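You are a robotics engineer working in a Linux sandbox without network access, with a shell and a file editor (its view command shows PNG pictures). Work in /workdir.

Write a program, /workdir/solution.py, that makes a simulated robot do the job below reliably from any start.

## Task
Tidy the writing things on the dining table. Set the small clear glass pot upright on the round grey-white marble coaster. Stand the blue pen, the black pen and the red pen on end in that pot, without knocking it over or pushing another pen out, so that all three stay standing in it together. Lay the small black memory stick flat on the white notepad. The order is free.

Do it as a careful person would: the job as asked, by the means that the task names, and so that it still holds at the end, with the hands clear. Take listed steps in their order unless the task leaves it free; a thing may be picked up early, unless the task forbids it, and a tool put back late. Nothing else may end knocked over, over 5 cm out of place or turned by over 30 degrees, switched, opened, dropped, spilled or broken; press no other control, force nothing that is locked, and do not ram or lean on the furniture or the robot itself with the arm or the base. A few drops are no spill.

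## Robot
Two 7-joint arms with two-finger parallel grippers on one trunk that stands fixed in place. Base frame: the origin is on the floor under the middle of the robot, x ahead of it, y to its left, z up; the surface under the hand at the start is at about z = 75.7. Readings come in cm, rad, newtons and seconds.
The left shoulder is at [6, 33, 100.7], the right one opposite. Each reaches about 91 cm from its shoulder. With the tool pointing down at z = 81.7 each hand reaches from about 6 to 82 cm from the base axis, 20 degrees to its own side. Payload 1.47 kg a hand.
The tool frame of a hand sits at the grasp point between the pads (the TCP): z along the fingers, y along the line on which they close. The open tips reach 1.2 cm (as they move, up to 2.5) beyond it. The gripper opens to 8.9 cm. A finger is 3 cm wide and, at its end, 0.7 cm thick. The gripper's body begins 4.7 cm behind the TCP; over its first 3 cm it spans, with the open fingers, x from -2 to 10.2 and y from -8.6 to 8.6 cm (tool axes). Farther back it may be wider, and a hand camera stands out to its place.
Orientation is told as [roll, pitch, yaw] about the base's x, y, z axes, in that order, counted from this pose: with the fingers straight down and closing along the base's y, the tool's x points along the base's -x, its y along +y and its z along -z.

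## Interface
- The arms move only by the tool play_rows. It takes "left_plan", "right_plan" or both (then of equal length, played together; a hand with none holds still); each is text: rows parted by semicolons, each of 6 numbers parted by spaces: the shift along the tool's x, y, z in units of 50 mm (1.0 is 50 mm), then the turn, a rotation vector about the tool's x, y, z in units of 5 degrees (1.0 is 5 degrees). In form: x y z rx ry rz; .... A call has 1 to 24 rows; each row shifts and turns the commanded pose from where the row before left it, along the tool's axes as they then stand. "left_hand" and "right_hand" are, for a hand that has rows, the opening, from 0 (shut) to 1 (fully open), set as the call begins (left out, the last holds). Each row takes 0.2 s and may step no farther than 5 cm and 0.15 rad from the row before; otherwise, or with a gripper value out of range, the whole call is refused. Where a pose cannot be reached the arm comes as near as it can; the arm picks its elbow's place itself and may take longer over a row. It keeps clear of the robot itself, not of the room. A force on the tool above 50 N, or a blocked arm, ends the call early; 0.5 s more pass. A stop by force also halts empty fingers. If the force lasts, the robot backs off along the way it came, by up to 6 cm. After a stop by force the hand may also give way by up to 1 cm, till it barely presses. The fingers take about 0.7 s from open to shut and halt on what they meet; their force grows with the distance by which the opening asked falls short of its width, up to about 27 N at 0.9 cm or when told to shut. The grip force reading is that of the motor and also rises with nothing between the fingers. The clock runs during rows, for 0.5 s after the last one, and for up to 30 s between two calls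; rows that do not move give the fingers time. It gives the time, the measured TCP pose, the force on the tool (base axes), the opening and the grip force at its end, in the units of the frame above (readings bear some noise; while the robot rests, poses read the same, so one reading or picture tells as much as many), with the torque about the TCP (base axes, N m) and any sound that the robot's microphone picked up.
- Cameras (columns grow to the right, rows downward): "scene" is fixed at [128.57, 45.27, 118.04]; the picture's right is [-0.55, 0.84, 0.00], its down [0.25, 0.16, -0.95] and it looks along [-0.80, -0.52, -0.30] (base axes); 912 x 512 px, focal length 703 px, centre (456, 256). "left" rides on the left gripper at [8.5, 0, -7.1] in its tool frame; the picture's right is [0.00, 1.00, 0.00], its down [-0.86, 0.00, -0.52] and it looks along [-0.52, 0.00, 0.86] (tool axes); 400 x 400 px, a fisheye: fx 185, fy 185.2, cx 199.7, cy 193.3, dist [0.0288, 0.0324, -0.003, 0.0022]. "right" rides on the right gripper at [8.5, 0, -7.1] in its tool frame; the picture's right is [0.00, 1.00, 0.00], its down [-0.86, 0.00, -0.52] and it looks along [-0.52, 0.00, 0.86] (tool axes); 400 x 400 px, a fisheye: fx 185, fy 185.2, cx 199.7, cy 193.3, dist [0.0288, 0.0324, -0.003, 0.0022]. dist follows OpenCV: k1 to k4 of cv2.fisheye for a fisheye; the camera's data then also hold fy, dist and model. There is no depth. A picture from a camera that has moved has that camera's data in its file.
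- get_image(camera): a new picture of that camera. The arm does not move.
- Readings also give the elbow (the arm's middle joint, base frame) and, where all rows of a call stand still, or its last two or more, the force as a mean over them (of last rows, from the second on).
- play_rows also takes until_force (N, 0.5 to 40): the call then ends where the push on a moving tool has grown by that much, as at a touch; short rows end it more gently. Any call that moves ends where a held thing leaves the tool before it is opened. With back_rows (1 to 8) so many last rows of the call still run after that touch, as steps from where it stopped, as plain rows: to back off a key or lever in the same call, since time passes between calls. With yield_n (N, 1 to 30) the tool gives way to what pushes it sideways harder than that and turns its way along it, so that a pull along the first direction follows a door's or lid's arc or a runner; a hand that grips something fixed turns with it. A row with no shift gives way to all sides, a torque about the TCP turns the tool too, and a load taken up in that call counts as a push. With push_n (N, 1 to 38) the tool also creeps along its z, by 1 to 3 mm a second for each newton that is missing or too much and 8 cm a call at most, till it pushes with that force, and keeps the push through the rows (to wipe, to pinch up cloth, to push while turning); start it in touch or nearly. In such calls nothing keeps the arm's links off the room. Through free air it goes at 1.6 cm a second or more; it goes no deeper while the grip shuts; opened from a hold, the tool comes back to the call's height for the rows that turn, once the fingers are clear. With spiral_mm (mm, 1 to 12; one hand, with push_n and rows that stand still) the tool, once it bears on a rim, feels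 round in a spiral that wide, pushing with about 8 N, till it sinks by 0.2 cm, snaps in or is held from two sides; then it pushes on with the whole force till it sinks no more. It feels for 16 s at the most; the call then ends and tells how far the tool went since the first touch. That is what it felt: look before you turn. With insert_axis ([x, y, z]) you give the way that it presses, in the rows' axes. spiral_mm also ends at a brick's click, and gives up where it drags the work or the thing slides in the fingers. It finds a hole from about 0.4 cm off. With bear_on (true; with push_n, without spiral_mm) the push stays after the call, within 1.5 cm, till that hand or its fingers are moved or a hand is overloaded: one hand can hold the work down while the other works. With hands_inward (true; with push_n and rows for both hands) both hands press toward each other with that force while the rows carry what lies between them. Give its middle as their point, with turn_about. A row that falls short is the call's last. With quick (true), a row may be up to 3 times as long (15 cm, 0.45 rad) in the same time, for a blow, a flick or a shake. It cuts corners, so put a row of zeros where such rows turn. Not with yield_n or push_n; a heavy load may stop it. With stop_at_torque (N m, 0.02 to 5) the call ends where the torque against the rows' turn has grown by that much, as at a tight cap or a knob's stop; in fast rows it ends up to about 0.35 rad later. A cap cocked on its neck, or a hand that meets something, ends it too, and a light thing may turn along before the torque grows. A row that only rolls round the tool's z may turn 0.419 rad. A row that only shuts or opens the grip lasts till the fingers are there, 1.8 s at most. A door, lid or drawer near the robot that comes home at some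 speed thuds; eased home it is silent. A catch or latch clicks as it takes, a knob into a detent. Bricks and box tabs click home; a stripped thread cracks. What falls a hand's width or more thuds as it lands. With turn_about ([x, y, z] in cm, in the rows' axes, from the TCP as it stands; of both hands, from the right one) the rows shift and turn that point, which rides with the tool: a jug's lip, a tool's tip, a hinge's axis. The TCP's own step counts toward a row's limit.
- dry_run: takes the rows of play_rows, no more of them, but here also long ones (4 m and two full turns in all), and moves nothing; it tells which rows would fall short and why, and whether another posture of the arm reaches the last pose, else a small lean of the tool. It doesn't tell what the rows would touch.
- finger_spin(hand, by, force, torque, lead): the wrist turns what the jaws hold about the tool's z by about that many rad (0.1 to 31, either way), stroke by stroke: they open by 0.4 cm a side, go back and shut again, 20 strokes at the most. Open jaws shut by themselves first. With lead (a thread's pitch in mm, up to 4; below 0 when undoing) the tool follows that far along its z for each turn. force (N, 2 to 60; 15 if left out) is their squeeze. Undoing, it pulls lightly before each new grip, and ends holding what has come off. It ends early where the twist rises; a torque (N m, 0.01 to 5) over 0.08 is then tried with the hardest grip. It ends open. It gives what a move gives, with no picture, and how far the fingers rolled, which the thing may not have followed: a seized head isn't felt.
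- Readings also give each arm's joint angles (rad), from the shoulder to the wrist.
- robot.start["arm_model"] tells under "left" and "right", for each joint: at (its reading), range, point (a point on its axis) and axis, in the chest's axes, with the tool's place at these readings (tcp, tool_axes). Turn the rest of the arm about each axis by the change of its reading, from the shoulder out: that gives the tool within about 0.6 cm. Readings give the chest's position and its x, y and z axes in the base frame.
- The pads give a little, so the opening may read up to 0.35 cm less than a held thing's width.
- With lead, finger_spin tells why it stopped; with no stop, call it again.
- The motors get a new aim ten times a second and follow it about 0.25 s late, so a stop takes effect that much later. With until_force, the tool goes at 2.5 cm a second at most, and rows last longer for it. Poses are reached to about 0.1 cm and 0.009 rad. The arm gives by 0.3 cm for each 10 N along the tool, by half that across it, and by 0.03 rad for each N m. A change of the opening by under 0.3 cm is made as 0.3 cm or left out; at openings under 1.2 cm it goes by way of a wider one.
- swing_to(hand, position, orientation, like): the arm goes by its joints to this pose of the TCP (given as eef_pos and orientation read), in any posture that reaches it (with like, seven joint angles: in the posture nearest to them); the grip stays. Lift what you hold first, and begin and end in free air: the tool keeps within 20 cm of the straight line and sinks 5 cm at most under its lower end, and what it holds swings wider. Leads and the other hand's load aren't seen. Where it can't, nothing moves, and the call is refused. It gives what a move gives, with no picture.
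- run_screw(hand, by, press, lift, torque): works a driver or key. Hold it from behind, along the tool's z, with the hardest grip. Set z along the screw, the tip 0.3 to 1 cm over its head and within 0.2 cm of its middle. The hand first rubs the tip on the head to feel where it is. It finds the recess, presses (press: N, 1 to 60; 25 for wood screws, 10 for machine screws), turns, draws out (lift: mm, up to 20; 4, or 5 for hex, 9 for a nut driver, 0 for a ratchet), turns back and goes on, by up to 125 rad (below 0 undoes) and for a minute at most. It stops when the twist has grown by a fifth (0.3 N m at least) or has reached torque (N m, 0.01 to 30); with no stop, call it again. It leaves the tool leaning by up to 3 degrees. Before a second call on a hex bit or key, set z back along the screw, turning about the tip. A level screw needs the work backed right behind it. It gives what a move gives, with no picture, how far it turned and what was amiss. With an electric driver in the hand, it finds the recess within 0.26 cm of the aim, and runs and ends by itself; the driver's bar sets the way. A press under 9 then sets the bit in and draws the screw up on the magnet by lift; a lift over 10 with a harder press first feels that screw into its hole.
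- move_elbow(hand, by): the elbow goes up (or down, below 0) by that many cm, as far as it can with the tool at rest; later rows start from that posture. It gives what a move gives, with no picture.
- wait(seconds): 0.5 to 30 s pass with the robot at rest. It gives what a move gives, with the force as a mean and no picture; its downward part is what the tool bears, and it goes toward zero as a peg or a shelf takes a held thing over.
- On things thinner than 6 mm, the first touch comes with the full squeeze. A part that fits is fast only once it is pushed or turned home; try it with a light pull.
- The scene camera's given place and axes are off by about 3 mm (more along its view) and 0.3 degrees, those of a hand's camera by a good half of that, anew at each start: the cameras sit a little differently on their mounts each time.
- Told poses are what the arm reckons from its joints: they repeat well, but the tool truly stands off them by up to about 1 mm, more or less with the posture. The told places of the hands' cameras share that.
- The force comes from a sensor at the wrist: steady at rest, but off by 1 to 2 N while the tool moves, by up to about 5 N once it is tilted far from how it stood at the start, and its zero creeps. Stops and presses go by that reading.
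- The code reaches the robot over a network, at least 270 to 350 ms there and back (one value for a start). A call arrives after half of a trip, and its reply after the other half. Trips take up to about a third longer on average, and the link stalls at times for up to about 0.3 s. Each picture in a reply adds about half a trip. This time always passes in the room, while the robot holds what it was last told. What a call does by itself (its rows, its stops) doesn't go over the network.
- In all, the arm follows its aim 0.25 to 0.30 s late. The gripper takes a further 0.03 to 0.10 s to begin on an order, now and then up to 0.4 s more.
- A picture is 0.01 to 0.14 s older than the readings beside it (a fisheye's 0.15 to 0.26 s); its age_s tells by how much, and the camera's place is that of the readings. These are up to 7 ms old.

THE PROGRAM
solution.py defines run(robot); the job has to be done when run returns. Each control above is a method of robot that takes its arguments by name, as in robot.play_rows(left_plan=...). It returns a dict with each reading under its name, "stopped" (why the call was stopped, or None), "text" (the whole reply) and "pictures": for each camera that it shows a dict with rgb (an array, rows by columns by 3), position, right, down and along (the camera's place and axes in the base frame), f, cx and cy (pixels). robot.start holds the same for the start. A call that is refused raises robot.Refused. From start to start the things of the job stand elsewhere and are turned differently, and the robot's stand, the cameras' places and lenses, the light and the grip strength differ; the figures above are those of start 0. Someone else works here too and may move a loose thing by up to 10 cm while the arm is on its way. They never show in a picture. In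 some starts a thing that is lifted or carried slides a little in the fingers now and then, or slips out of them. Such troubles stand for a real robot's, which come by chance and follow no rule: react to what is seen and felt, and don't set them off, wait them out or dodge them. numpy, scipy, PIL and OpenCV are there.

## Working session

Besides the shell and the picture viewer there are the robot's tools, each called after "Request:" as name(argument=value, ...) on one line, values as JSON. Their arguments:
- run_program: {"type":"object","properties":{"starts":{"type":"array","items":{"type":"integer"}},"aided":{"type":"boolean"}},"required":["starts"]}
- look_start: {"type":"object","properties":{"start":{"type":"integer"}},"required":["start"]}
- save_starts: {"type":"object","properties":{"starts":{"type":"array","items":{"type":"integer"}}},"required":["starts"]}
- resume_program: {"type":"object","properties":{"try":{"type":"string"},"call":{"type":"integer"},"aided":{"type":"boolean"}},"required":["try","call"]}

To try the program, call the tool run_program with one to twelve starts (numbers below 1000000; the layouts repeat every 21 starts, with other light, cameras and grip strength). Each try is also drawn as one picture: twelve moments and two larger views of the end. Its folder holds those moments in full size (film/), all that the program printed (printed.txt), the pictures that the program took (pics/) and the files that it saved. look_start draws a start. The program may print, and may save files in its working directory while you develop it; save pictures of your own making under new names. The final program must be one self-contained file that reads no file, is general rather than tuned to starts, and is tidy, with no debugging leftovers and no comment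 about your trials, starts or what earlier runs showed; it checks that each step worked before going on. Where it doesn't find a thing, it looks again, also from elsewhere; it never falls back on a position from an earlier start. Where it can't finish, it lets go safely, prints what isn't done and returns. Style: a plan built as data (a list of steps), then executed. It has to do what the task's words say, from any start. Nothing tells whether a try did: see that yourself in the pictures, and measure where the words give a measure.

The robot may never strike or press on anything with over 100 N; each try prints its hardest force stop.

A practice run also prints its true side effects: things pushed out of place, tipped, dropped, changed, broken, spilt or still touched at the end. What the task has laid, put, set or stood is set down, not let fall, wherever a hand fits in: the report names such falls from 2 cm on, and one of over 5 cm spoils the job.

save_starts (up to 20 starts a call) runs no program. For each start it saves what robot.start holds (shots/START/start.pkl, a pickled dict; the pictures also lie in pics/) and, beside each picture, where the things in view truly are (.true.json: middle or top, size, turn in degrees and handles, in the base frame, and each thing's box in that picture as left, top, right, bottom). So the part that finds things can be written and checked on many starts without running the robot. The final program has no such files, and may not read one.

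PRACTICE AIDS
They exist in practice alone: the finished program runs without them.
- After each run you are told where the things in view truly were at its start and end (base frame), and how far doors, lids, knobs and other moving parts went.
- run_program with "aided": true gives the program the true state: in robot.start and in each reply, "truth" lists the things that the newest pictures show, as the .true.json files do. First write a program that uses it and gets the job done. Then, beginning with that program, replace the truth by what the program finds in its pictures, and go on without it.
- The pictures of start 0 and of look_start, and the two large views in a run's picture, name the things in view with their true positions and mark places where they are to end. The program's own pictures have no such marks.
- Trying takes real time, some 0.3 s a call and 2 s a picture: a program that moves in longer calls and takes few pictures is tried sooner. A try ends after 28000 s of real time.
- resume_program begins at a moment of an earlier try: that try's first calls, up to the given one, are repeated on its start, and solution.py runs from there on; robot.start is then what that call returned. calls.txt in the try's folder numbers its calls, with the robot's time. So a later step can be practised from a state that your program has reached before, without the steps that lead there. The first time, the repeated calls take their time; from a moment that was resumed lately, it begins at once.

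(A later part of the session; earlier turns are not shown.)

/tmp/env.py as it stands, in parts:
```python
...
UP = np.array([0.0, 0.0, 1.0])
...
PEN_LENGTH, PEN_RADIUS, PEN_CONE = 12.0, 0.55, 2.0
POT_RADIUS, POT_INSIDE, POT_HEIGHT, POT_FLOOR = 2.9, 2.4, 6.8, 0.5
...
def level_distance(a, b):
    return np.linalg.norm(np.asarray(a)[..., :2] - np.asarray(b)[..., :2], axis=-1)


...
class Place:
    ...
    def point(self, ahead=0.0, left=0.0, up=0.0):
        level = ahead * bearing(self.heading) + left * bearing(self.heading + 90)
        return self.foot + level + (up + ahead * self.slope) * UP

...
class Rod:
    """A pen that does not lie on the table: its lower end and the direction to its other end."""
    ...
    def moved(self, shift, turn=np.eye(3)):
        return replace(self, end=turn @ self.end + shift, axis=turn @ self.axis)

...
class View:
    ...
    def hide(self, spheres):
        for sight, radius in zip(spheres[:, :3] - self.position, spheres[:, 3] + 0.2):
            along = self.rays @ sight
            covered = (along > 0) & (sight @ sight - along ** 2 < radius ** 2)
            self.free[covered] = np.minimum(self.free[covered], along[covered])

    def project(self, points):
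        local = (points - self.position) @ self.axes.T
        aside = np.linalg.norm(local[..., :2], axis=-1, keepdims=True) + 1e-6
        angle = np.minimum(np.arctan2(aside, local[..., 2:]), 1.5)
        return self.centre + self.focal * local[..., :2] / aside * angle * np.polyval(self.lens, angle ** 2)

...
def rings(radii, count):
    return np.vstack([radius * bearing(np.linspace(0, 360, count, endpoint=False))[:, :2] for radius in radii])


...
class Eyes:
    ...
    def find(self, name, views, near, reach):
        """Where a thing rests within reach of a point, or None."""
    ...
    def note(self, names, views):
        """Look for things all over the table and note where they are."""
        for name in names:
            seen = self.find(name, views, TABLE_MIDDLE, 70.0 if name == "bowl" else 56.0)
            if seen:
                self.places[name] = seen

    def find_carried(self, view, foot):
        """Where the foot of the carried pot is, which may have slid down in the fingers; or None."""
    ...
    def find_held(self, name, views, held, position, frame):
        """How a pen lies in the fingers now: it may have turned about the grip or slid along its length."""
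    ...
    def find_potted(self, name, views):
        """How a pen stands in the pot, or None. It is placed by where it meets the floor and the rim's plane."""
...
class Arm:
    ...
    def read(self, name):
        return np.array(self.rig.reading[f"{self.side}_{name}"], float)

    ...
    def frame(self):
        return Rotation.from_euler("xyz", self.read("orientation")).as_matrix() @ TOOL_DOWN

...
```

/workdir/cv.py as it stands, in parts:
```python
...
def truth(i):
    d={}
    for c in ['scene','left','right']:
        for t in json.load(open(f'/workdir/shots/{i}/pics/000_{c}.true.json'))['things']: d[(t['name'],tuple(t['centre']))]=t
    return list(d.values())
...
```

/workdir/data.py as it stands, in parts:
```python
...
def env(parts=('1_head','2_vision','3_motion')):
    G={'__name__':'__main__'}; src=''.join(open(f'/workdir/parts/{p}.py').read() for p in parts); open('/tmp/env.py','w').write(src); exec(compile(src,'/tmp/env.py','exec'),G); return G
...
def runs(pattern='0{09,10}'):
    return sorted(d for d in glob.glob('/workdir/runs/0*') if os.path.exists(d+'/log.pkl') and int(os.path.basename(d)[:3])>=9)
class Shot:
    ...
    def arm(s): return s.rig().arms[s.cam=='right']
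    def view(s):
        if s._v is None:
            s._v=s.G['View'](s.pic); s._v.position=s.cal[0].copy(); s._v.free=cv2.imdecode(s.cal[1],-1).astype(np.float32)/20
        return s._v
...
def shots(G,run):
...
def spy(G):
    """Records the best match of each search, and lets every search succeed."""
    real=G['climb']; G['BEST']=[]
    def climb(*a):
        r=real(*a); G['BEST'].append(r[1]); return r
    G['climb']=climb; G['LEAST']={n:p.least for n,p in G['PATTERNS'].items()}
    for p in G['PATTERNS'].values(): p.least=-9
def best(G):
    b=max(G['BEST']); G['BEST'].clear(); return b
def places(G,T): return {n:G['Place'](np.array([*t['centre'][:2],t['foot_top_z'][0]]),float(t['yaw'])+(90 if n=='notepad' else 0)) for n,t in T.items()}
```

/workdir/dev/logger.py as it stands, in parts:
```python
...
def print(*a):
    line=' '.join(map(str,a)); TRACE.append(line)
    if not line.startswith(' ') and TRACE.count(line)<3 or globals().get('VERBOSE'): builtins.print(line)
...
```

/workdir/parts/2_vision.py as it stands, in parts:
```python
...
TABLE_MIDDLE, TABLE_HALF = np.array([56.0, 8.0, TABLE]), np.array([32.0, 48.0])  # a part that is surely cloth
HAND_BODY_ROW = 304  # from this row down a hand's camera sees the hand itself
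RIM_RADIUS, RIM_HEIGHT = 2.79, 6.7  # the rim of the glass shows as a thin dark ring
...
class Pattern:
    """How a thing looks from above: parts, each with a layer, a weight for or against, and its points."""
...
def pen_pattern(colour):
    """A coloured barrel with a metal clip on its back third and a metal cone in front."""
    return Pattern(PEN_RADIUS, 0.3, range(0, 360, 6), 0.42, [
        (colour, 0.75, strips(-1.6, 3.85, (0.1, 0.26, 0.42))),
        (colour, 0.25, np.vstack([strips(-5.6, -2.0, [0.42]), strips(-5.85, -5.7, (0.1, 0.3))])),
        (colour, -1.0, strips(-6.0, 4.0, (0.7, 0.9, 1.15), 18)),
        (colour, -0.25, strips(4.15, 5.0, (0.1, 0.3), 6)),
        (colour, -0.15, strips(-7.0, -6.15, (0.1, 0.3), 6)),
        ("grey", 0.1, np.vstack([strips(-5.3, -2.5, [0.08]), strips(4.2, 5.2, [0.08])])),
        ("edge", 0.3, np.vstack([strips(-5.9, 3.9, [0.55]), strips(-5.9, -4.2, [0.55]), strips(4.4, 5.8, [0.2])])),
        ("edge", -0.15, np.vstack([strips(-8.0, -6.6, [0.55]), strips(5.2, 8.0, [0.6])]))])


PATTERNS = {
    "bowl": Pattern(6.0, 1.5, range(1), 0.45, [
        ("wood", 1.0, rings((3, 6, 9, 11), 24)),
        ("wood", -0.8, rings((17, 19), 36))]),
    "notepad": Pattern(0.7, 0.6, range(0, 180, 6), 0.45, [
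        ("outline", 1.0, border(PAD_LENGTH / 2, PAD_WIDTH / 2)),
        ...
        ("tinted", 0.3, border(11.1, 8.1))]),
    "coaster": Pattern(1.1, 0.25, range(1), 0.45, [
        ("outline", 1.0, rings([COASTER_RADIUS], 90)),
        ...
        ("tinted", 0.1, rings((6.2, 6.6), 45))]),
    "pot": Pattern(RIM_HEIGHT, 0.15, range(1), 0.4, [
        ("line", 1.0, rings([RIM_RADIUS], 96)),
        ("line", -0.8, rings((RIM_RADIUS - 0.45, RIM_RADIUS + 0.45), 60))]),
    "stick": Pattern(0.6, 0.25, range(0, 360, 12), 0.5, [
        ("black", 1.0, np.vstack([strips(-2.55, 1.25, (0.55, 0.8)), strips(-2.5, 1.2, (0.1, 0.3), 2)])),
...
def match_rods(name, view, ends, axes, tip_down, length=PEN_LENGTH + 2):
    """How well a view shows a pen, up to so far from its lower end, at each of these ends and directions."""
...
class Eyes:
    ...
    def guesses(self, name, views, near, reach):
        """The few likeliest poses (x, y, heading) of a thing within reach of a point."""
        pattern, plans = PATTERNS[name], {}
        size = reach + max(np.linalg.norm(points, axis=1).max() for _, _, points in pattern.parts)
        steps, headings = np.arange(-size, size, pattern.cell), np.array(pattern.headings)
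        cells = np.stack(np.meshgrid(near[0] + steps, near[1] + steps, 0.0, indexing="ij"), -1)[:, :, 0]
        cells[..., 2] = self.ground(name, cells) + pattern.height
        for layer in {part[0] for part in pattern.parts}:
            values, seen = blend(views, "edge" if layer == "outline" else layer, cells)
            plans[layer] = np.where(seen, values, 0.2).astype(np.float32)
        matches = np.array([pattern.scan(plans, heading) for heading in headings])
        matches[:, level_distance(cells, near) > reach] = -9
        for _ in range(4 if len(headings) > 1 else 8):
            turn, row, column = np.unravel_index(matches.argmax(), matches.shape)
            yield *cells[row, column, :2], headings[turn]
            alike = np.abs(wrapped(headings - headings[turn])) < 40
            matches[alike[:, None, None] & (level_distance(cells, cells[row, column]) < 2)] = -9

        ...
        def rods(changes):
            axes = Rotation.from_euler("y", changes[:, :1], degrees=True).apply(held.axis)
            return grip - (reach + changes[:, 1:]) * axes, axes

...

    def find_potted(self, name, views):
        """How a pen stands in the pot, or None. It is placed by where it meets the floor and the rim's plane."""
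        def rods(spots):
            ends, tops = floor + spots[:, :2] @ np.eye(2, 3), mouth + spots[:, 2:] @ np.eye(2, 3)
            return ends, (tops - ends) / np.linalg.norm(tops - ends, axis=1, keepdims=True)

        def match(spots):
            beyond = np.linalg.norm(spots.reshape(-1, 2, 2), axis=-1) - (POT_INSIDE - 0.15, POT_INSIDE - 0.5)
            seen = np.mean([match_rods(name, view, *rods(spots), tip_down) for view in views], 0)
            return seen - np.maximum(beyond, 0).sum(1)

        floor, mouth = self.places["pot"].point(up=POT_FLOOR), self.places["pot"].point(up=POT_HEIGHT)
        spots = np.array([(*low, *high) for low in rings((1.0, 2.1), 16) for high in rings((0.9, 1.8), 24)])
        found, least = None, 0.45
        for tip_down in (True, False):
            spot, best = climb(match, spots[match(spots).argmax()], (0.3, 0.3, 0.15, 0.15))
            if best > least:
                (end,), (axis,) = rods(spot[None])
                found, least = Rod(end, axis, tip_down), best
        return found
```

View /workdir/v/l.jpg

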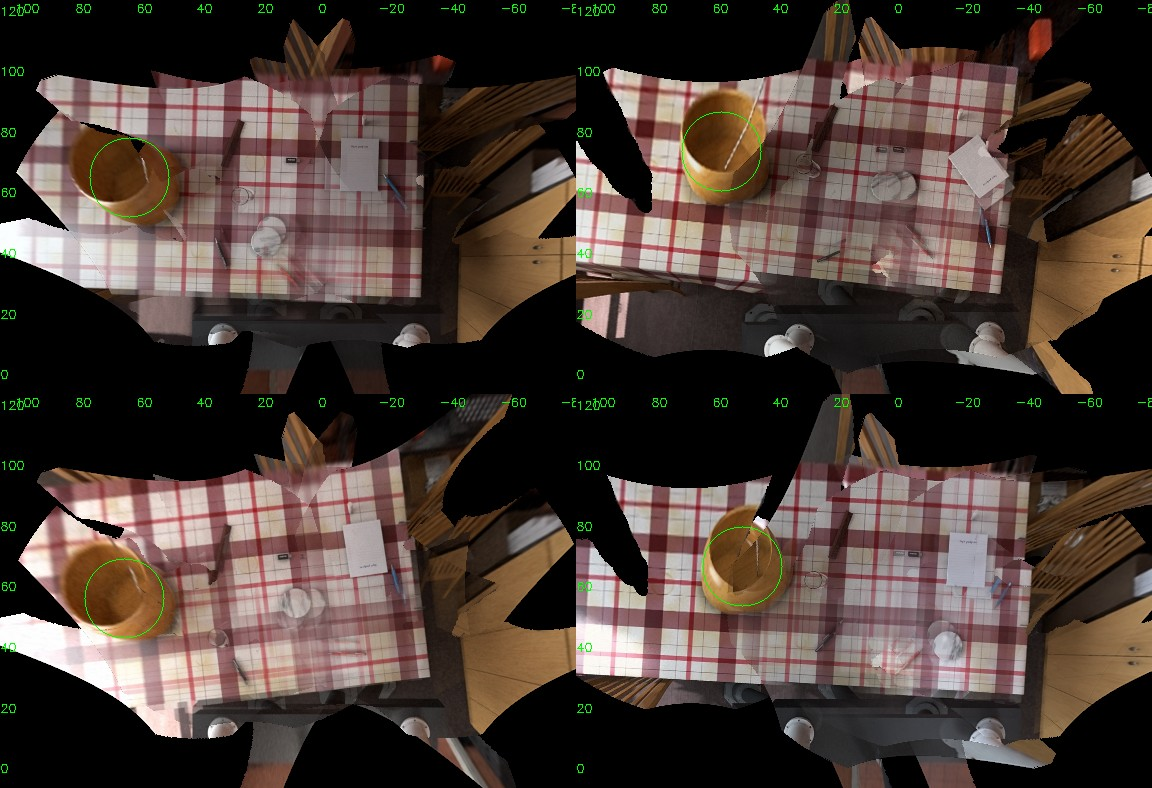

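```bash
cd /workdir && cat > ev3.py <<'EOF'
import data, numpy as np, sys, time, cv2
from multiprocessing import Pool
cv2.setNumThreads(1); G=data.env(); data.spy(G); rings=G['rings']
C=[(h,a,b) for h in (8,10,11,12) for a,b in (((3,6,9,11),(17,19)),((4,8,11,12.5),(15,17)))]
def job(run):
    S=data.shots(G,run); S=[s for s in S if s.tag in('start','survey')]; T={}
    for s in S[::-1]: T.update(s.T)
    o=[]
    for h,a,b in C:
        G['PATTERNS']['bowl']=G['Pattern'](h,1.5,range(1),-9,[('wood',1.,rings(a,24)),('wood',-.8,rings(b,36))])
        for V in (S[:2],S):
            E=G['Eyes']({}); E.note(['bowl'],[s.view() for s in V]); o.append([*(E.places['bowl'].foot[:2]-T['bowl']['centre'][:2]),data.best(G)])
    return o
R=np.array(Pool(2).map(job,data.runs())).reshape(-1,len(C),2,3)
for i,c in enumerate(C):
    print(c,*[(R[:,i,k,:2].mean(0).round(1),np.percentile(np.linalg.norm(R[:,i,k,:2],axis=1),[50,90,100]).round(1),R[:,i,k,2].min().round(2)) for k in (0,1)])
EOF
OMP_NUM_THREADS=1 python ev3.py
```

```text
(8, (3, 6, 9, 11), (17, 19)) (array([-1.6, -2.3]), array([1.8, 8.5, 9.9]), np.float64(0.76)) (array([-0.9, -1.2]), array([1.4, 3.1, 4.6]), np.float64(0.76))
(8, (4, 8, 11, 12.5), (15, 17)) (array([-0.8, -1.7]), array([ 3.3,  7.5, 11. ]), np.float64(0.66)) (array([-1.1, -1.3]), array([2.8, 6.1, 7.6]), np.float64(0.68))
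(10, (3, 6, 9, 11), (17, 19)) (array([-2.7, -3.9]), array([ 4.6,  6.5, 12.3]), np.float64(0.73)) (array([-2.5, -3.6]), array([4.5, 5.4, 6.7]), np.float64(0.8))
(10, (4, 8, 11, 12.5), (15, 17)) (array([-3. , -3.8]), array([ 3.4, 11. , 11.9]), np.float64(0.62)) (array([-2.3, -2.9]), array([3. , 7.3, 7.9]), np.float64(0.59))
(11, (3, 6, 9, 11), (17, 19)) (array([-3.6, -4.9]), array([ 6.1,  7.8, 14. ]), np.float64(0.72)) (array([-3.4, -5. ]), array([6.3, 7.1, 7.7]), np.float64(0.79))
(11, (4, 8, 11, 12.5), (15, 17)) (array([-4. , -4.5]), array([ 5.2, 10.8, 11.7]), np.float64(0.62)) (array([-3.6, -4.2]), array([ 4.8,  8.5, 10.8]), np.float64(0.6))
(12, (3, 6, 9, 11), (17, 19)) (array([-4.5, -5.8]), array([ 7.7,  9.6, 13.6]), np.float64(0.71)) (array([-4.2, -6. ]), array([7.5, 8.9, 9.2]), np.float64(0.76))
(12, (4, 8, 11, 12.5), (15, 17)) (array([-5.1, -5.4]), array([ 6.9, 10.6, 12.2]), np.float64(0.6)) (array([-4.6, -5.3]), array([ 6.6,  9.7, 11. ]), np.float64(0.61))
```

```bash
cd /workdir && python - <<'EOF'
import re
p='parts/2_vision.py'; s=open(p).read()
s=s.replace('Pattern(PEN_RADIUS, 0.3, range(0, 360, 6), 0.42','Pattern(PEN_RADIUS, 0.3, range(0, 360, 6), 0.62')
s=s.replace('Pattern(6.0, 1.5, range(1), 0.45','Pattern(8.0, 1.5, range(1), 0.45')
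s=s.replace('range(0, 180, 6), 0.45','range(0, 180, 6), 0.6')
s=s.replace('Pattern(1.1, 0.25, range(1), 0.45','Pattern(1.1, 0.25, range(1), 0.4')
s=s.replace('Pattern(RIM_HEIGHT, 0.15, range(1), 0.4,','Pattern(RIM_HEIGHT, 0.15, range(1), 0.38,')
s=s.replace('range(0, 360, 12), 0.5,','range(0, 360, 12), 0.97,')
s=s.replace("matches[:, level_distance(cells, near) > reach] = -9","matches[:, (level_distance(cells, near) > reach) | (cells[..., 0] < ROBOT_FRONT)] = -9")
s=s.replace("HAND_BODY_ROW = 304","ROBOT_FRONT = 21.0  # the robot's own stand reaches this far\nHAND_BODY_ROW = 304")
open(p,'w').write(s)
EOF
OMP_NUM_THREADS=1 python - <<'EOF'
import data
G=data.env(); S=data.shots(G,'/workdir/runs/010_start25')
for s in S: print(s.i,s.cam,s.tag,s.last[s.cam+'_eef_pos'],s.last[s.cam+'_gripper_width'],len(s.T))
EOF
```

```text
0 left start [34.43, 61.19, 108.59] 8.88 7
1 right start [36.92, -13.14, 113.11] 8.88 7
2 left survey [43.41, 20.02, 98.95] 8.88 7
3 left survey [58.66, 8.05, 98.95] 8.88 8
4 right survey [45.97, -29.48, 98.91] 8.88 8
5 right survey [62.04, -20.84, 99.01] 8.88 9
6 right take:stick<put:stick [78.63, 1.52, 86.81] 8.88 10
7 right take:stick<put:stick [78.73, 1.47, 82.92] 7.28 10
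8 right take:stick<put:stick [78.68, 1.45, 80.24] 7.28 10
9 right carry<put:stick [78.63, 1.46, 81.4] 5.48 10
10 right carry<put:stick [72.06, -30.35, 81.51] 5.48 9
11 left carry<put:stick [52.07, 32.84, 103.69] 8.88 9
12 right look_down_on<inspect:stick [64.95, -30.32, 90.04] 7.28 9
13 left take:pot<put:pot [70.44, 29.29, 91.28] 8.88 9
14 left take:pot<put:pot [70.42, 29.51, 87.56] 8.88 9
15 left take:pot<put:pot [70.35, 29.38, 84.87] 8.88 9
16 left carry<put:pot [70.41, 29.33, 83.37] 5.55 9
17 left carry<put:pot [67.5, 15.77, 83.39] 5.55 9
18 left carry<put:pot [65.6, 7.03, 83.37] 5.55 9
19 right carry<put:pot [52.0, -32.95, 103.67] 8.88 9
20 left carry<put:pot [64.11, 0.55, 83.38] 5.55 9
21 right carry<put:pot [52.0, -32.95, 103.67] 8.88 9
22 left look_down_on<inspect:pot [60.72, -5.3, 90.01] 8.88 9
23 left take:red<stand:red [46.64, -2.08, 87.36] 8.88 7
24 left take:red<stand:red [46.6, -2.15, 83.42] 3.0 7
25 left take:red<stand:red [46.5, -2.15, 80.6] 3.0 7
26 left both_views<stand:red [46.55, -2.04, 87.42] 1.12 7
27 right both_views<stand:red [52.0, -32.97, 103.67] 8.88 7
28 left both_views<insert<stand:red [68.02, 0.49, 100.43] 1.08 9
29 right both_views<insert<stand:red [52.0, -32.97, 103.67] 8.88 9
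30 left both_views<insert<stand:red [66.55, 0.72, 95.56] 1.08 9
31 right both_views<insert<stand:red [52.0, -32.97, 103.67] 8.88 9
32 left look_down_on<inspect:pot [62.04, 4.22, 88.42] 2.4 9
33 right take:black<stand:black [39.28, 24.06, 87.34] 8.88 8
34 right take:black<stand:black [39.26, 24.06, 83.34] 3.0 8
35 right take:black<stand:black [39.26, 24.05, 80.67] 3.0 8
36 right both_views<stand:black [39.27, 24.07, 87.48] 1.08 8
37 left both_views<stand:black [51.99, 33.0, 103.74] 8.88 8
38 right both_views<insert<stand:black [65.36, 1.9, 100.9] 1.08 10
39 left both_views<insert<stand:black [51.98, 33.0, 103.74] 8.88 10
40 right both_views<insert<stand:black [64.62, 2.08, 95.87] 1.08 10
41 left both_views<insert<stand:black [51.99, 33.0, 103.74] 8.88 10
42 right look_down_on<inspect:pot [60.7, -5.3, 89.95] 2.4 10
43 right take:blue<stand:blue [46.95, -32.43, 87.11] 2.4 8
44 right take:blue<stand:blue [46.8, -32.52, 83.1] 3.0 8
45 right take:blue<stand:blue [46.84, -32.43, 80.44] 3.0 8
46 right both_views<stand:blue [46.81, -32.49, 87.25] 1.12 8
47 left both_views<stand:blue [51.97, 33.0, 103.73] 8.88 8
48 right both_views<insert<stand:blue [65.26, -0.99, 99.4] 1.08 10
49 left both_views<insert<stand:blue [51.97, 33.02, 103.73] 8.88 10
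50 right both_views<insert<stand:blue [64.44, -0.93, 94.18] 1.08 10
51 left both_views<insert<stand:blue [51.97, 33.01, 103.73] 8.88 10
52 right look_down_on<inspect:pot [60.73, -5.33, 90.0] 2.4 10
53 right look_down_on<inspect:stick [65.89, -33.64, 89.93] 2.4 9
```

```bash
cd /workdir && cat >> data.py <<'EOF'
def true_rods(G,t):
    """Both readings (tip down, tip up) of a pen's truth."""
    h=t['foot_top_z'][1]-t['foot_top_z'][0]; UP=G['UP']; Rod=G['Rod']
    e=np.radians(np.arange(0,85,0.25)); e=e[np.argmin(np.abs(12*np.sin(e)+1.3*np.cos(e)-h))]
    if abs(np.degrees(e)-t['tilt'])<3 or h>11.85 and t['tilt']>70: e=np.radians(t['tilt'])
    a=-G['bearing'](float(t['yaw']))*np.cos(e)+UP*np.sin(e); c=np.array(t['centre']); m=a*[-1,-1,1]
    return Rod(c-6*a,a,True),Rod(c-6*m,m,False)
EOF
cat > ev4.py <<'EOF'
"""Carried pot, coaster under it, held pens, pot under them, potted pens."""
import data, numpy as np, sys, time, cv2, pickle
from multiprocessing import Pool
from scipy.spatial.transform import Rotation
cv2.setNumThreads(1); G=data.env(); data.spy(G); what=sys.argv[1]; UP=G['UP']; Rod=G['Rod']; ld=G['level_distance']
def job(run):
    S=data.shots(G,run); out=[]; rng=np.random.default_rng(1)
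    for s in S:
        if not s.T or s.tag in('start','survey'): continue
        P=data.places(G,s.T); arm=s.arm(); nxt=S[s.i+1] if s.i+1<len(S) and S[s.i+1].tag==s.tag and S[s.i+1].cam!=s.cam else None
        E=G['Eyes']({k:P[k] for k in('coaster','notepad','pot') if k in P}); t=time.time()
        if s.tag=='carry<put:pot' and 5<arm.width<6:
            if 'a' in what:
                f=E.find_carried(s.view(),P['pot'].foot+[*rng.uniform(-.3,.3,2),rng.uniform(0,3)]); out.append(('carried',repr(s),data.best(G),*(f-P['pot'].foot),time.time()-t))
            if 'b' in what and nxt:
                for k,V in (('own',[s.view()]),('both',[s.view(),nxt.view()]),('other',[nxt.view()]),('hid',None)):
                    if V is None:
                        V=[s.view(),nxt.view()]
                        for v in V: v.hide(np.array([[*P['pot'].point(up=u),2.9] for u in (1.5,3,5)]))
                    p=E.find('coaster',V,P['coaster'].foot,12.); sc=G['BEST'][-1]; out.append(('coaster '+k+(' over' if ld(P['pot'].foot,P['coaster'].foot)<2 else ' edge'),repr(s),sc,*(p.foot-P['coaster'].foot)[:2],data.best(G)-sc,0))
        if 'both_views' in s.tag and 0.6<arm.width<1.5 and nxt:
            n=s.tag.split(':')[-1]+' pen'; V=[s.view(),nxt.view()]; stage='lift' if 'insert' not in s.tag else 'high' if P.get(n) and P[n].foot[2]>87.5 else 'low'
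            if 'c' in what and n in s.T:
                R=[Rod(arm.frame.T@(r.end-arm.position),arm.frame.T@r.axis,r.tip_down) for r in data.true_rods(G,s.T[n])]
                R+=[Rod(r.end+12*r.axis,-r.axis,not r.tip_down) for r in R]
                r=min(R,key=lambda r:np.linalg.norm(np.cross(r.axis,np.array([-0.8,0,1.8])-r.end))+(r.axis[0]>0)*9)
                reach=(r.end[0]+.8)/-r.axis[0]; g=r.end+reach*r.axis
                for k,(da,ds) in (('same',(0,0)),('off',(rng.choice([-6,6]),rng.choice([-.6,.6])))):
                    a=Rotation.from_euler('y',da,degrees=True).apply(r.axis*[1,0,1]); t=time.time()
                    h=E.find_held(n,V,Rod(g*[1,0,1]-(reach+ds)*a,a,r.tip_down),arm.position,arm.frame); d=h.end-r.end
                    out.append((f'held {stage} {k}',repr(s)+n[:3],data.best(G),d@r.axis,np.cross(d,r.axis)[1],d[1],time.time()-t))
            if 'd' in what and stage!='lift' and 'pot' in P:
                for k,W in (('own',V[:1]),('both',V),('other',V[1:])):
                    p=E.find('pot',W,P['pot'].foot,12.); sc=G['BEST'][-1]; out.append((f'pot {stage} {k}',repr(s),sc,*(p.foot-P['pot'].foot)[:2],data.best(G)-sc,0))
        if 'e' in what and 'inspect:pot' in s.tag and 'red pen' in s.T:
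            for n in G['PENS']:
                t=time.time(); h=E.find_potted(n,[s.view()]); sc=data.best(G); f=P['pot'].point(up=.5)
                if s.T[n]['foot_top_z'][1]>85:
                    r=min(data.true_rods(G,s.T[n]),key=lambda r:max(ld(r.end,f)-2.4,0)+max(ld(r.end+7*r.axis,f)-1.9,0)+0.3*(not r.tip_down))
                    if h: out.append(('potted '+n,repr(s),sc,np.linalg.norm(h.end-r.end),np.linalg.norm(h.end+7*h.axis-r.end-7*r.axis),np.linalg.norm(h.end+12*h.axis-r.end-12*r.axis),time.time()-t))
                    else: out.append(('potted '+n,repr(s),sc,9,9,9,0))
                else: out.append(('absent '+n,repr(s),-sc,0,0,0,0))
        s._v=None
    return out
R=sum(Pool(2).map(job,data.runs()[::int(sys.argv[2]) if len(sys.argv)>2 else 1]),[])
for k in sorted({r[0] for r in R}):
    X=[r for r in R if r[0]==k]; A=np.array([r[2:] for r in X],float)
    print(k,len(X),'score',np.percentile(A[:,0],[0,10,50]).round(2),*[np.percentile(abs(A[:,i]),[50,90,100]).round(2) for i in (1,2,3)],'mean',A[:,1:4].mean(0).round(2),'t',A[:,4].mean().round(2))
    print('      low',[(r[1],round(float(r[2]),2)) for r in sorted(X,key=lambda r:r[2])[:3]],'off',[r[1] for r in sorted(X,key=lambda r:-np.linalg.norm(r[3:6]))[:4]])
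EOF
time OMP_NUM_THREADS=1 python ev4.py abcde
```

```text
absent black pen 41 score [-0.43 -0.38 -0.3 ] [0. 0. 0.] [0. 0. 0.] [0. 0. 0.] mean [0. 0. 0.] t 0.0
      low [('010_start20:45', -0.43), ('010_start16:34', -0.4), ('009_start5:31', -0.4)] off ['009_start10:21', '009_start11:22', '009_start11:26', '009_start11:31']
absent blue pen 53 score [-0.37 -0.34 -0.26] [0. 0. 0.] [0. 0. 0.] [0. 0. 0.] mean [0. 0. 0.] t 0.0
      low [('009_start11:42', -0.37), ('010_start32:32', -0.37), ('009_start10:31', -0.36)] off ['009_start10:21', '009_start10:31', '009_start10:35', '009_start11:22']
absent red pen 44 score [-0.37 -0.34 -0.25] [0. 0. 0.] [0. 0. 0.] [0. 0. 0.] mean [0. 0. 0.] t 0.0
      low [('009_start11:42', -0.37), ('010_start32:32', -0.37), ('009_start10:46', -0.36)] off ['009_start10:21', '009_start10:31', '009_start10:35', '009_start10:46']
carried 76 score [0.34 0.42 0.54] [0.04 0.11 0.41] [0.05 0.18 0.87] [0.14 0.21 0.65] mean [-0.04 -0.04  0.12] t 0.12
      low [('010_start15:18', 0.34), ('009_start6:20', 0.35), ('010_start17:20', 0.37)] off ['010_start15:18', '010_start17:20', '009_start18:24', '009_start7:16']
coaster both edge 22 score [0.11 0.18 0.45] [0.12 0.57 3.77] [ 0.22  1.65 11.7 ] [0.01 0.12 0.29] mean [-0.08 -0.25  0.04] t 0.0
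      low [('010_start20:19', 0.11), ('010_start25:18', 0.18), ('009_start14:17', 0.18)] off ['009_start11:18', '010_start20:19', '010_start20:21', '010_start30:19']
coaster both over 20 score [0.31 0.36 0.46] [0.05 0.12 0.32] [0.07 0.28 0.4 ] [0.   0.02 0.12] mean [-0.    0.08  0.01] t 0.0
      low [('009_start11:20', 0.31), ('010_start21:20', 0.31), ('009_start13:20', 0.36)] off ['009_start6:20', '010_start17:20', '010_start30:21', '010_start29:22']
coaster hid edge 22 score [0.21 0.53 0.63] [0.11 0.38 3.43] [0.24 0.71 7.78] [0.   0.03 0.24] mean [-0.12 -0.17  0.02] t 0.0
      low [('009_start5:17', 0.21), ('010_start25:18', 0.49), ('009_start11:18', 0.52)] off ['009_start5:17', '010_start20:19', '010_start20:21', '009_start14:17']
coaster hid over 20 score [0.52 0.58 0.66] [0.04 0.13 0.3 ] [0.08 0.3  0.42] [0.   0.01 0.02] mean [0.  0.1 0. ] t 0.0
      low [('010_start21:20', 0.52), ('009_start13:20', 0.54), ('010_start16:22', 0.59)] off ['009_start6:20', '010_start17:20', '010_start30:21', '010_start29:22']
coaster other edge 22 score [-0.35  0.36  0.54] [0.21 0.35 3.41] [0.43 1.45 7.8 ] [0.   0.06 0.72] mean [-0.06 -0.15  0.05] t 0.0
      low [('009_start5:17', -0.35), ('010_start23:21', 0.31), ('009_start10:17', 0.35)] off ['009_start5:17', '010_start22:19', '010_start20:19', '010_start20:21']
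coaster other over 20 score [-0.35  0.33  0.46] [0.18 0.79 9.94] [0.47 2.28 7.61] [0.   0.09 0.68] mean [ 0.31 -0.02  0.05] t 0.0
      low [('009_start5:19', -0.35), ('010_start23:23', 0.3), ('009_start7:19', 0.33)] off ['009_start13:20', '009_start5:19', '010_start22:21', '010_start20:23']
coaster own edge 22 score [0.07 0.11 0.4 ] [ 0.09  3.   11.2 ] [ 0.29  2.46 11.6 ] [0.02 0.17 0.28] mean [ 0.38 -0.26  0.06] t 0.0
      low [('010_start20:19', 0.07), ('009_start14:17', 0.08), ('010_start25:18', 0.11)] off ['009_start11:18', '009_start14:17', '010_start30:19', '010_start20:21']
coaster own over 20 score [0.25 0.34 0.45] [0.06 0.11 0.15] [0.08 0.26 0.35] [0.   0.02 0.12] mean [-0.02  0.07  0.01] t 0.0
      low [('010_start21:20', 0.25), ('009_start11:20', 0.34), ('010_start32:20', 0.34)] off ['010_start17:20', '010_start30:21', '010_start29:22', '010_start23:23']
held high off 59 score [0.56 0.99 1.33] [0.15 0.52 0.83] [0.2  0.53 2.97] [0.04 0.1  0.21] mean [-0.11 -0.13  0.01] t 0.06
      low [('009_start6:48blu', 0.56), ('009_start6:38bla', 0.76), ('010_start16:50bla', 0.78)] off ['009_start6:48blu', '010_start32:28bla', '009_start10:42blu', '010_start17:48bla']
held high same 59 score [0.54 1.08 1.39] [0.06 0.17 0.5 ] [0.16 0.27 3.2 ] [0.04 0.1  0.21] mean [-0.03 -0.06  0.01] t 0.06
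      low [('009_start6:48blu', 0.54), ('009_start18:59bla', 0.8), ('009_start6:38bla', 0.9)] off ['009_start6:48blu', '009_start18:39red', '010_start25:38bla', '009_start10:42blu']
held lift off 63 score [0.12 0.99 1.31] [0.12 0.31 0.39] [0.24 1.05 5.46] [0.05 0.1  0.31] mean [ 0.08 -0.3  -0.  ] t 0.06
      low [('009_start6:46blu', 0.12), ('010_start32:26bla', 0.3), ('010_start22:47blu', 0.36)] off ['010_start22:47blu', '009_start11:36bla', '010_start30:54blu', '009_start6:26red']
held lift same 63 score [0.14 1.06 1.42] [0.07 0.17 0.55] [0.15 0.64 3.57] [0.05 0.1  0.31] mean [-0.01 -0.29 -0.  ] t 0.06
      low [('009_start6:46blu', 0.14), ('010_start22:47blu', 0.33), ('010_start30:54blu', 0.7)] off ['010_start32:26bla', '010_start30:54blu', '009_start11:36bla', '009_start6:26red']
held low off 58 score [0.58 1.06 1.3 ] [0.09 0.43 2.51] [0.22 0.6  0.89] [0.04 0.1  0.15] mean [-0.05 -0.19  0.01] t 0.06
      low [('009_start5:39bla', 0.58), ('009_start6:40bla', 0.84), ('009_start6:50blu', 0.95)] off ['010_start17:50bla', '009_start14:29red', '009_start5:39bla', '010_start16:52bla']
held low same 58 score [0.81 1.15 1.41] [0.05 0.14 2.86] [0.11 0.25 0.46] [0.04 0.1  0.15] mean [ 0.01 -0.07  0.01] t 0.06
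      low [('009_start5:39bla', 0.81), ('009_start6:50blu', 0.95), ('009_start6:40bla', 0.97)] off ['010_start17:50bla', '009_start13:50red', '009_start11:40bla', '009_start18:41red']
pot high both 59 score [0.03 0.05 0.11] [0.11 1.07 5.07] [0.2  0.54 3.63] [0.05 0.12 0.16] mean [0.43 0.18 0.06] t 0.0
      low [('010_start17:48', 0.03), ('009_start14:27', 0.04), ('009_start12:27', 0.04)] off ['009_start10:42', '010_start32:38', '010_start22:49', '009_start12:47']
pot high other 59 score [0.01 0.04 0.1 ] [0.1  0.41 7.45] [0.27 0.43 9.85] [0.05 0.09 0.14] mean [0.37 0.45 0.05] t 0.0
      low [('010_start21:28', 0.01), ('010_start32:28', 0.02), ('010_start17:48', 0.03)] off ['009_start6:38', '010_start32:38', '009_start10:42', '009_start12:47']
pot high own 59 score [-0.4 -0.4 -0.2] [ 7.24 10.64 12.03] [2.84 8.1  9.6 ] [0.31 0.54 0.6 ] mean [6.65 0.54 0.32] t 0.0
      low [('009_start10:42', -0.4), ('009_start12:37', -0.4), ('009_start14:50', -0.4)] off ['010_start25:48', '009_start6:38', '010_start22:29', '009_start12:27']
pot low both 58 score [0.39 0.57 0.68] [0.14 0.3  0.51] [0.06 0.13 0.21] [0.   0.01 0.03] mean [ 0.08 -0.01  0.  ] t 0.0
      low [('010_start25:50', 0.39), ('010_start17:50', 0.49), ('009_start6:50', 0.51)] off ['010_start25:40', '010_start29:47', '010_start22:51', '010_start25:50']
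pot low other 58 score [0.01 0.04 0.09] [ 0.1   0.44 12.04] [ 0.32  1.34 12.29] [0.05 0.1  0.15] mean [0.65 0.47 0.05] t 0.0
      low [('010_start21:30', 0.01), ('010_start32:30', 0.02), ('010_start17:50', 0.02)] off ['009_start18:41', '009_start6:40', '010_start29:47', '009_start12:49']
pot low own 58 score [0.39 0.6  0.73] [0.14 0.32 0.48] [0.06 0.13 0.21] [0.   0.01 0.03] mean [ 0.07 -0.01  0.  ] t 0.0
      low [('010_start25:50', 0.39), ('010_start17:50', 0.49), ('009_start6:50', 0.55)] off ['010_start25:40', '010_start29:47', '010_start25:50', '010_start22:51']
potted black pen 45 score [0.56 0.7  0.87] [0.14 0.57 3.98] [0.21 1.2  1.69] [0.39 2.24 5.64] mean [0.36 0.51 0.99] t 0.41
      low [('009_start5:51', 0.56), ('010_start17:52', 0.62), ('009_start6:52', 0.66)] off ['009_start14:44', '010_start17:52', '009_start5:51', '009_start6:52']
potted blue pen 33 score [0.67 0.82 0.9 ] [0.25 0.61 1.11] [0.31 1.21 1.39] [0.48 2.11 2.79] mean [0.33 0.54 0.93] t 0.44
      low [('009_start7:56', 0.67), ('010_start20:45', 0.81), ('010_start23:55', 0.82)] off ['010_start16:54', '010_start16:44', '009_start5:51', '010_start17:52']
potted red pen 42 score [0.67 0.79 0.9 ] [0.22 0.6  4.45] [0.23 1.19 1.58] [0.42 2.21 5.13] mean [0.45 0.48 0.98] t 0.41
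      low [('009_start5:51', 0.67), ('010_start22:43', 0.74), ('010_start22:53', 0.77)] off ['009_start5:31', '009_start5:41', '009_start5:51', '009_start6:52']
real	1m47.268s
user	3m11.728s
sys	0m0.797s
```

```bash
cd /workdir && cat > ov.py <<'EOF'
"""ov.py kind run:idx ... overlay of truth (green) and found (magenta)."""
import data, numpy as np, sys, cv2
G=data.env(); data.spy(G); cache={}; ims=[]; Rod=G['Rod']; ld=G['level_distance']; Z=2.0
def draw(im,v,pts,col,closed=False): cv2.polylines(im,[((v.project(np.array(pts))+.5)*Z*16-8).astype(np.int32)],closed,col,1,cv2.LINE_AA,4)
def rod(im,v,r,col): draw(im,v,r.end+np.linspace(0,12,13)[:,None]*r.axis,col)
def ring(im,v,c,r,col): 
    for p in (v.project(c+r*G['bearing'](np.arange(0,360,10.)))+.5)*Z-.5: cv2.circle(im,tuple(p.round().astype(int)),1,col,-1)
for a in sys.argv[2:]:
    r,i=a.split(':'); r='/workdir/runs/'+r.replace('s','_start'); k=sys.argv[1]
    if r not in cache: cache={r:data.shots(G,r)}
    S=cache[r]; s=S[int(i)]; W=[s] if k=='potted' else [s,S[s.i+1]]; V=[w.view() for w in W]; I=[cv2.resize(w.pic['rgb'],None,fx=Z,fy=Z,interpolation=cv2.INTER_CUBIC) for w in W]
    P=data.places(G,s.T); E=G['Eyes']({k:P[k] for k in('coaster','notepad','pot') if k in P}); arm=s.arm()
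    if k=='potted':
        f=focus=P['pot'].point(up=.5); focus=f+[0,0,6]
        for n in G['PENS']:
            if s.T[n]['foot_top_z'][1]>85: rod(I[0],V[0],min(data.true_rods(G,s.T[n]),key=lambda r:max(ld(r.end,f)-2.4,0)+max(ld(r.end+7*r.axis,f)-1.9,0)+0.3*(not r.tip_down)),(0,255,0))
            h=E.find_potted(n,V)
            if h: rod(I[0],V[0],h,(255,0,255))
    if k=='coaster':
        for v in V: v.hide(np.array([[*P['pot'].point(up=u),2.9] for u in (1.5,3,5)]))
        p=E.find('coaster',V,P['coaster'].foot,12.); focus=P['coaster'].foot
        for im,v in zip(I,V): ring(im,v,P['coaster'].point(up=1.1),5.8,(0,255,0)); ring(im,v,p.point(up=1.1),5.8,(255,0,255))
    if k=='held':
        n=s.tag.split(':')[-1]+' pen'; R=[Rod(arm.frame.T@(r.end-arm.position),arm.frame.T@r.axis,r.tip_down) for r in data.true_rods(G,s.T[n])]
        R+=[Rod(r.end+12*r.axis,-r.axis,not r.tip_down) for r in R]; r=min(R,key=lambda r:np.linalg.norm(np.cross(r.axis,np.array([-0.8,0,1.8])-r.end))+(r.axis[0]>0)*9)
        h=E.find_held(n,V,Rod(r.end*[1,0,1],r.axis*[1,0,1],r.tip_down),arm.position,arm.frame); focus=np.array(s.T[n]['centre']); print(a,r,h,s.T[n])
        for im,v in zip(I,V): rod(im,v,r.moved(arm.position,arm.frame),(0,255,0)); rod(im,v,h.moved(arm.position,arm.frame),(255,0,255))
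    for im,v in zip(I,V):
        c=np.clip((v.project(focus)*Z).astype(int),160,640); im=im[c[1]-160:c[1]+160,c[0]-160:c[0]+160].copy(); cv2.putText(im,a,(3,14),0,0.5,(0,255,0),1); ims.append(im)
while len(ims)%4: ims.append(ims[0]*0)
cv2.imwrite('v/l.jpg',np.vstack([np.hstack(ims[i:i+4]) for i in range(0,len(ims),4)])[:,:,::-1],[1,93])
EOF
OMP_NUM_THREADS=1 python ov.py potted 009s14:44 010s17:52 009s5:31 009s5:51 009s6:52 010s16:54 010s22:53 009s7:56
```

```text
(no output)
```

View /workdir/v/l.jpg

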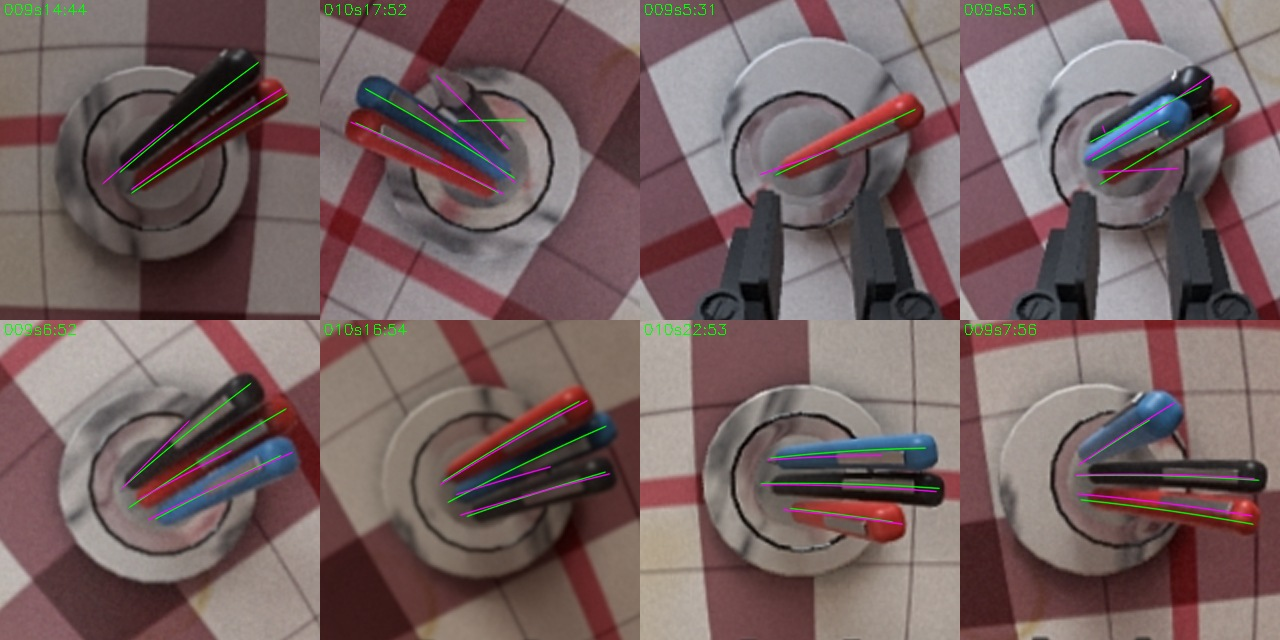

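```bash
cd /workdir && python - <<'EOF'
p='parts/2_vision.py'; s=open(p).read()
s=s.replace('''            beyond = np.linalg.norm(spots.reshape(-1, 2, 2), axis=-1) - (POT_INSIDE - 0.15, POT_INSIDE - 0.5)
            seen = np.mean([match_rods(name, view, *rods(spots), tip_down) for view in views], 0)
            return seen - np.maximum(beyond, 0).sum(1)
''','''            ends, axes = rods(spots)
            beyond = np.linalg.norm(spots.reshape(-1, 2, 2), axis=-1) - (POT_INSIDE - 0.15, POT_INSIDE - 0.5)
            pixels = np.linalg.norm(view.project(ends + PEN_LENGTH * axes) - view.project(ends), axis=1) + 15
            return (match_rods(name, view, ends, axes, tip_down) - np.maximum(beyond, 0).sum(1) - 0.47) * pixels
''')
s=s.replace("def find_potted(self, name, views):","def find_potted(self, name, view):").replace("found, least = None, 0.45","found, least = None, 0.0")
open(p,'w').write(s)
EOF
sed -i 's/E.find_potted(n,\[s.view()\])/E.find_potted(n,s.view())/' ev4.py; sed -i 's/E.find_potted(n,V)/E.find_potted(n,V[0])/' ov.py
OMP_NUM_THREADS=1 python ev4.py e; OMP_NUM_THREADS=1 python ov.py held 010s32:26 010s30:54 009s11:36 009s6:26 009s6:48 010s17:50
```

```text
absent black pen 41 score [-0.83  1.44  3.13] [0. 0. 0.] [0. 0. 0.] [0. 0. 0.] mean [0. 0. 0.] t 0.0
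      low [('010_start20:45', -0.83), ('009_start7:25', 0.45), ('009_start12:31', 1.32)] off ['009_start10:21', '009_start11:22', '009_start11:26', '009_start11:31']
absent blue pen 53 score [2.59 2.82 3.72] [0. 0. 0.] [0. 0. 0.] [0. 0. 0.] mean [0. 0. 0.] t 0.0
      low [('009_start11:42', 2.59), ('010_start32:42', 2.62), ('009_start6:42', 2.65)] off ['009_start10:21', '009_start10:31', '009_start10:35', '009_start11:22']
absent red pen 44 score [2.59 2.93 3.64] [0. 0. 0.] [0. 0. 0.] [0. 0. 0.] mean [0. 0. 0.] t 0.0
      low [('009_start11:42', 2.59), ('009_start10:35', 2.67), ('009_start10:46', 2.79)] off ['009_start10:21', '009_start10:31', '009_start10:35', '009_start10:46']
potted black pen 45 score [ 1.99 22.14 39.47] [0.14 0.52 3.23] [0.2  0.58 1.51] [0.38 0.89 3.19] mean [0.29 0.27 0.52] t 0.4
      low [('009_start5:51', 1.99), ('010_start17:52', 9.85), ('009_start6:52', 15.61)] off ['010_start17:52', '009_start5:51', '009_start6:52', '010_start32:52']
potted blue pen 33 score [14.51 30.94 40.3 ] [0.25 0.83 1.19] [0.22 0.63 1.21] [0.4  1.01 2.23] mean [0.38 0.31 0.53] t 0.44
      low [('009_start7:56', 14.51), ('010_start16:54', 28.89), ('010_start29:66', 29.87)] off ['009_start5:51', '009_start7:56', '010_start16:54', '010_start29:66']
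potted red pen 42 score [11.43 27.08 41.21] [0.21 0.58 4.3 ] [0.19 0.9  1.56] [0.4  1.52 5.57] mean [0.36 0.34 0.7 ] t 0.41
      low [('009_start5:51', 11.43), ('009_start5:31', 18.3), ('010_start22:43', 20.88)] off ['009_start5:31', '009_start5:51', '010_start30:60', '009_start6:42']
010s32:26 Rod(end=array([9.91088219, 0.02005283, 3.95426288]), axis=array([-9.85415052e-01,  7.93807367e-04, -1.70166227e-01]), tip_down=True) Rod(end=array([9.11922258, 0.        , 7.44281313]), axis=array([-0.88058059,  0.        , -0.47389576]), tip_down=True) {'name': 'pen', 'centre': [45.2, 22.5, 85.2], 'size': [12.0, 1.1, 1.1], 'yaw': 99.0, 'tilt': 0, 'foot_top_z': [84.7, 85.8]}
010s30:54 Rod(end=array([ 9.99133472, -0.02146019,  3.94132023]), axis=array([-0.98419796, -0.0015693 , -0.17706469]), tip_down=True) Rod(end=array([ 9.56843916, -0.        ,  7.27803962]), axis=array([-0.89117298,  0.        , -0.45366094]), tip_down=True) {'name': 'pen', 'centre': [48.6, -35.2, 85.2], 'size': [12.0, 1.1, 1.1], 'yaw': -96.0, 'tilt': 0, 'foot_top_z': [84.6, 85.7]}
009s11:36 Rod(end=array([9.93882612, 0.03486172, 4.02081176]), axis=array([-0.98505904,  0.004939  , -0.17214616]), tip_down=True) Rod(end=array([9.21063345, 0.        , 7.29170703]), axis=array([-0.88930381,  0.        , -0.45729021]), tip_down=True) {'name': 'pen', 'centre': [45.3, 22.8, 85.2], 'size': [12.0, 1.1, 1.1], 'yaw': 99.0, 'tilt': 0, 'foot_top_z': [84.6, 85.8]}
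009s6:26 Rod(end=array([ 9.8570905 , -0.05279997,  4.04015848]), axis=array([-9.83843691e-01, -5.99877026e-04, -1.79028579e-01]), tip_down=True) Rod(end=array([ 9.68283673, -0.        ,  5.44099836]), axis=array([-0.9528035 ,  0.        , -0.30358711]), tip_down=True) {'name': 'pen', 'centre': [39.5, -7.5, 85.2], 'size': [12.0, 1.1, 1.1], 'yaw': 85.0, 'tilt': 0, 'foot_top_z': [84.6, 85.7]}
009s6:48 Rod(end=array([ 9.96734663, -0.04532276,  3.95339823]), axis=array([-0.98692939, -0.00230398, -0.16113681]), tip_down=True) Rod(end=array([ 9.99354503, -0.        ,  0.71263318]), axis=array([-0.99069282,  0.        ,  0.13609715]), tip_down=True) {'name': 'pen', 'centre': [57.9, 4.8, 96.1], 'size': [12.0, 1.1, 1.1], 'yaw': 179.0, 'tilt': 79, 'foot_top_z': [90.1, 102.1]}
010s17:50 Rod(end=array([8.54495894, 0.0479705 , 1.98936718]), axis=array([-9.99992984e-01, -2.01288020e-04,  3.74061397e-03]), tip_down=False) Rod(end=array([5.68439906, 0.        , 2.11437926]), axis=array([-0.99990355,  0.        , -0.01388676]), tip_down=False) {'name': 'pen', 'centre': [63.9, 1.3, 91.1], 'size': [12.0, 1.1, 1.1], 'yaw': 1.0, 'tilt': 80, 'foot_top_z': [85.0, 97.1]}
```

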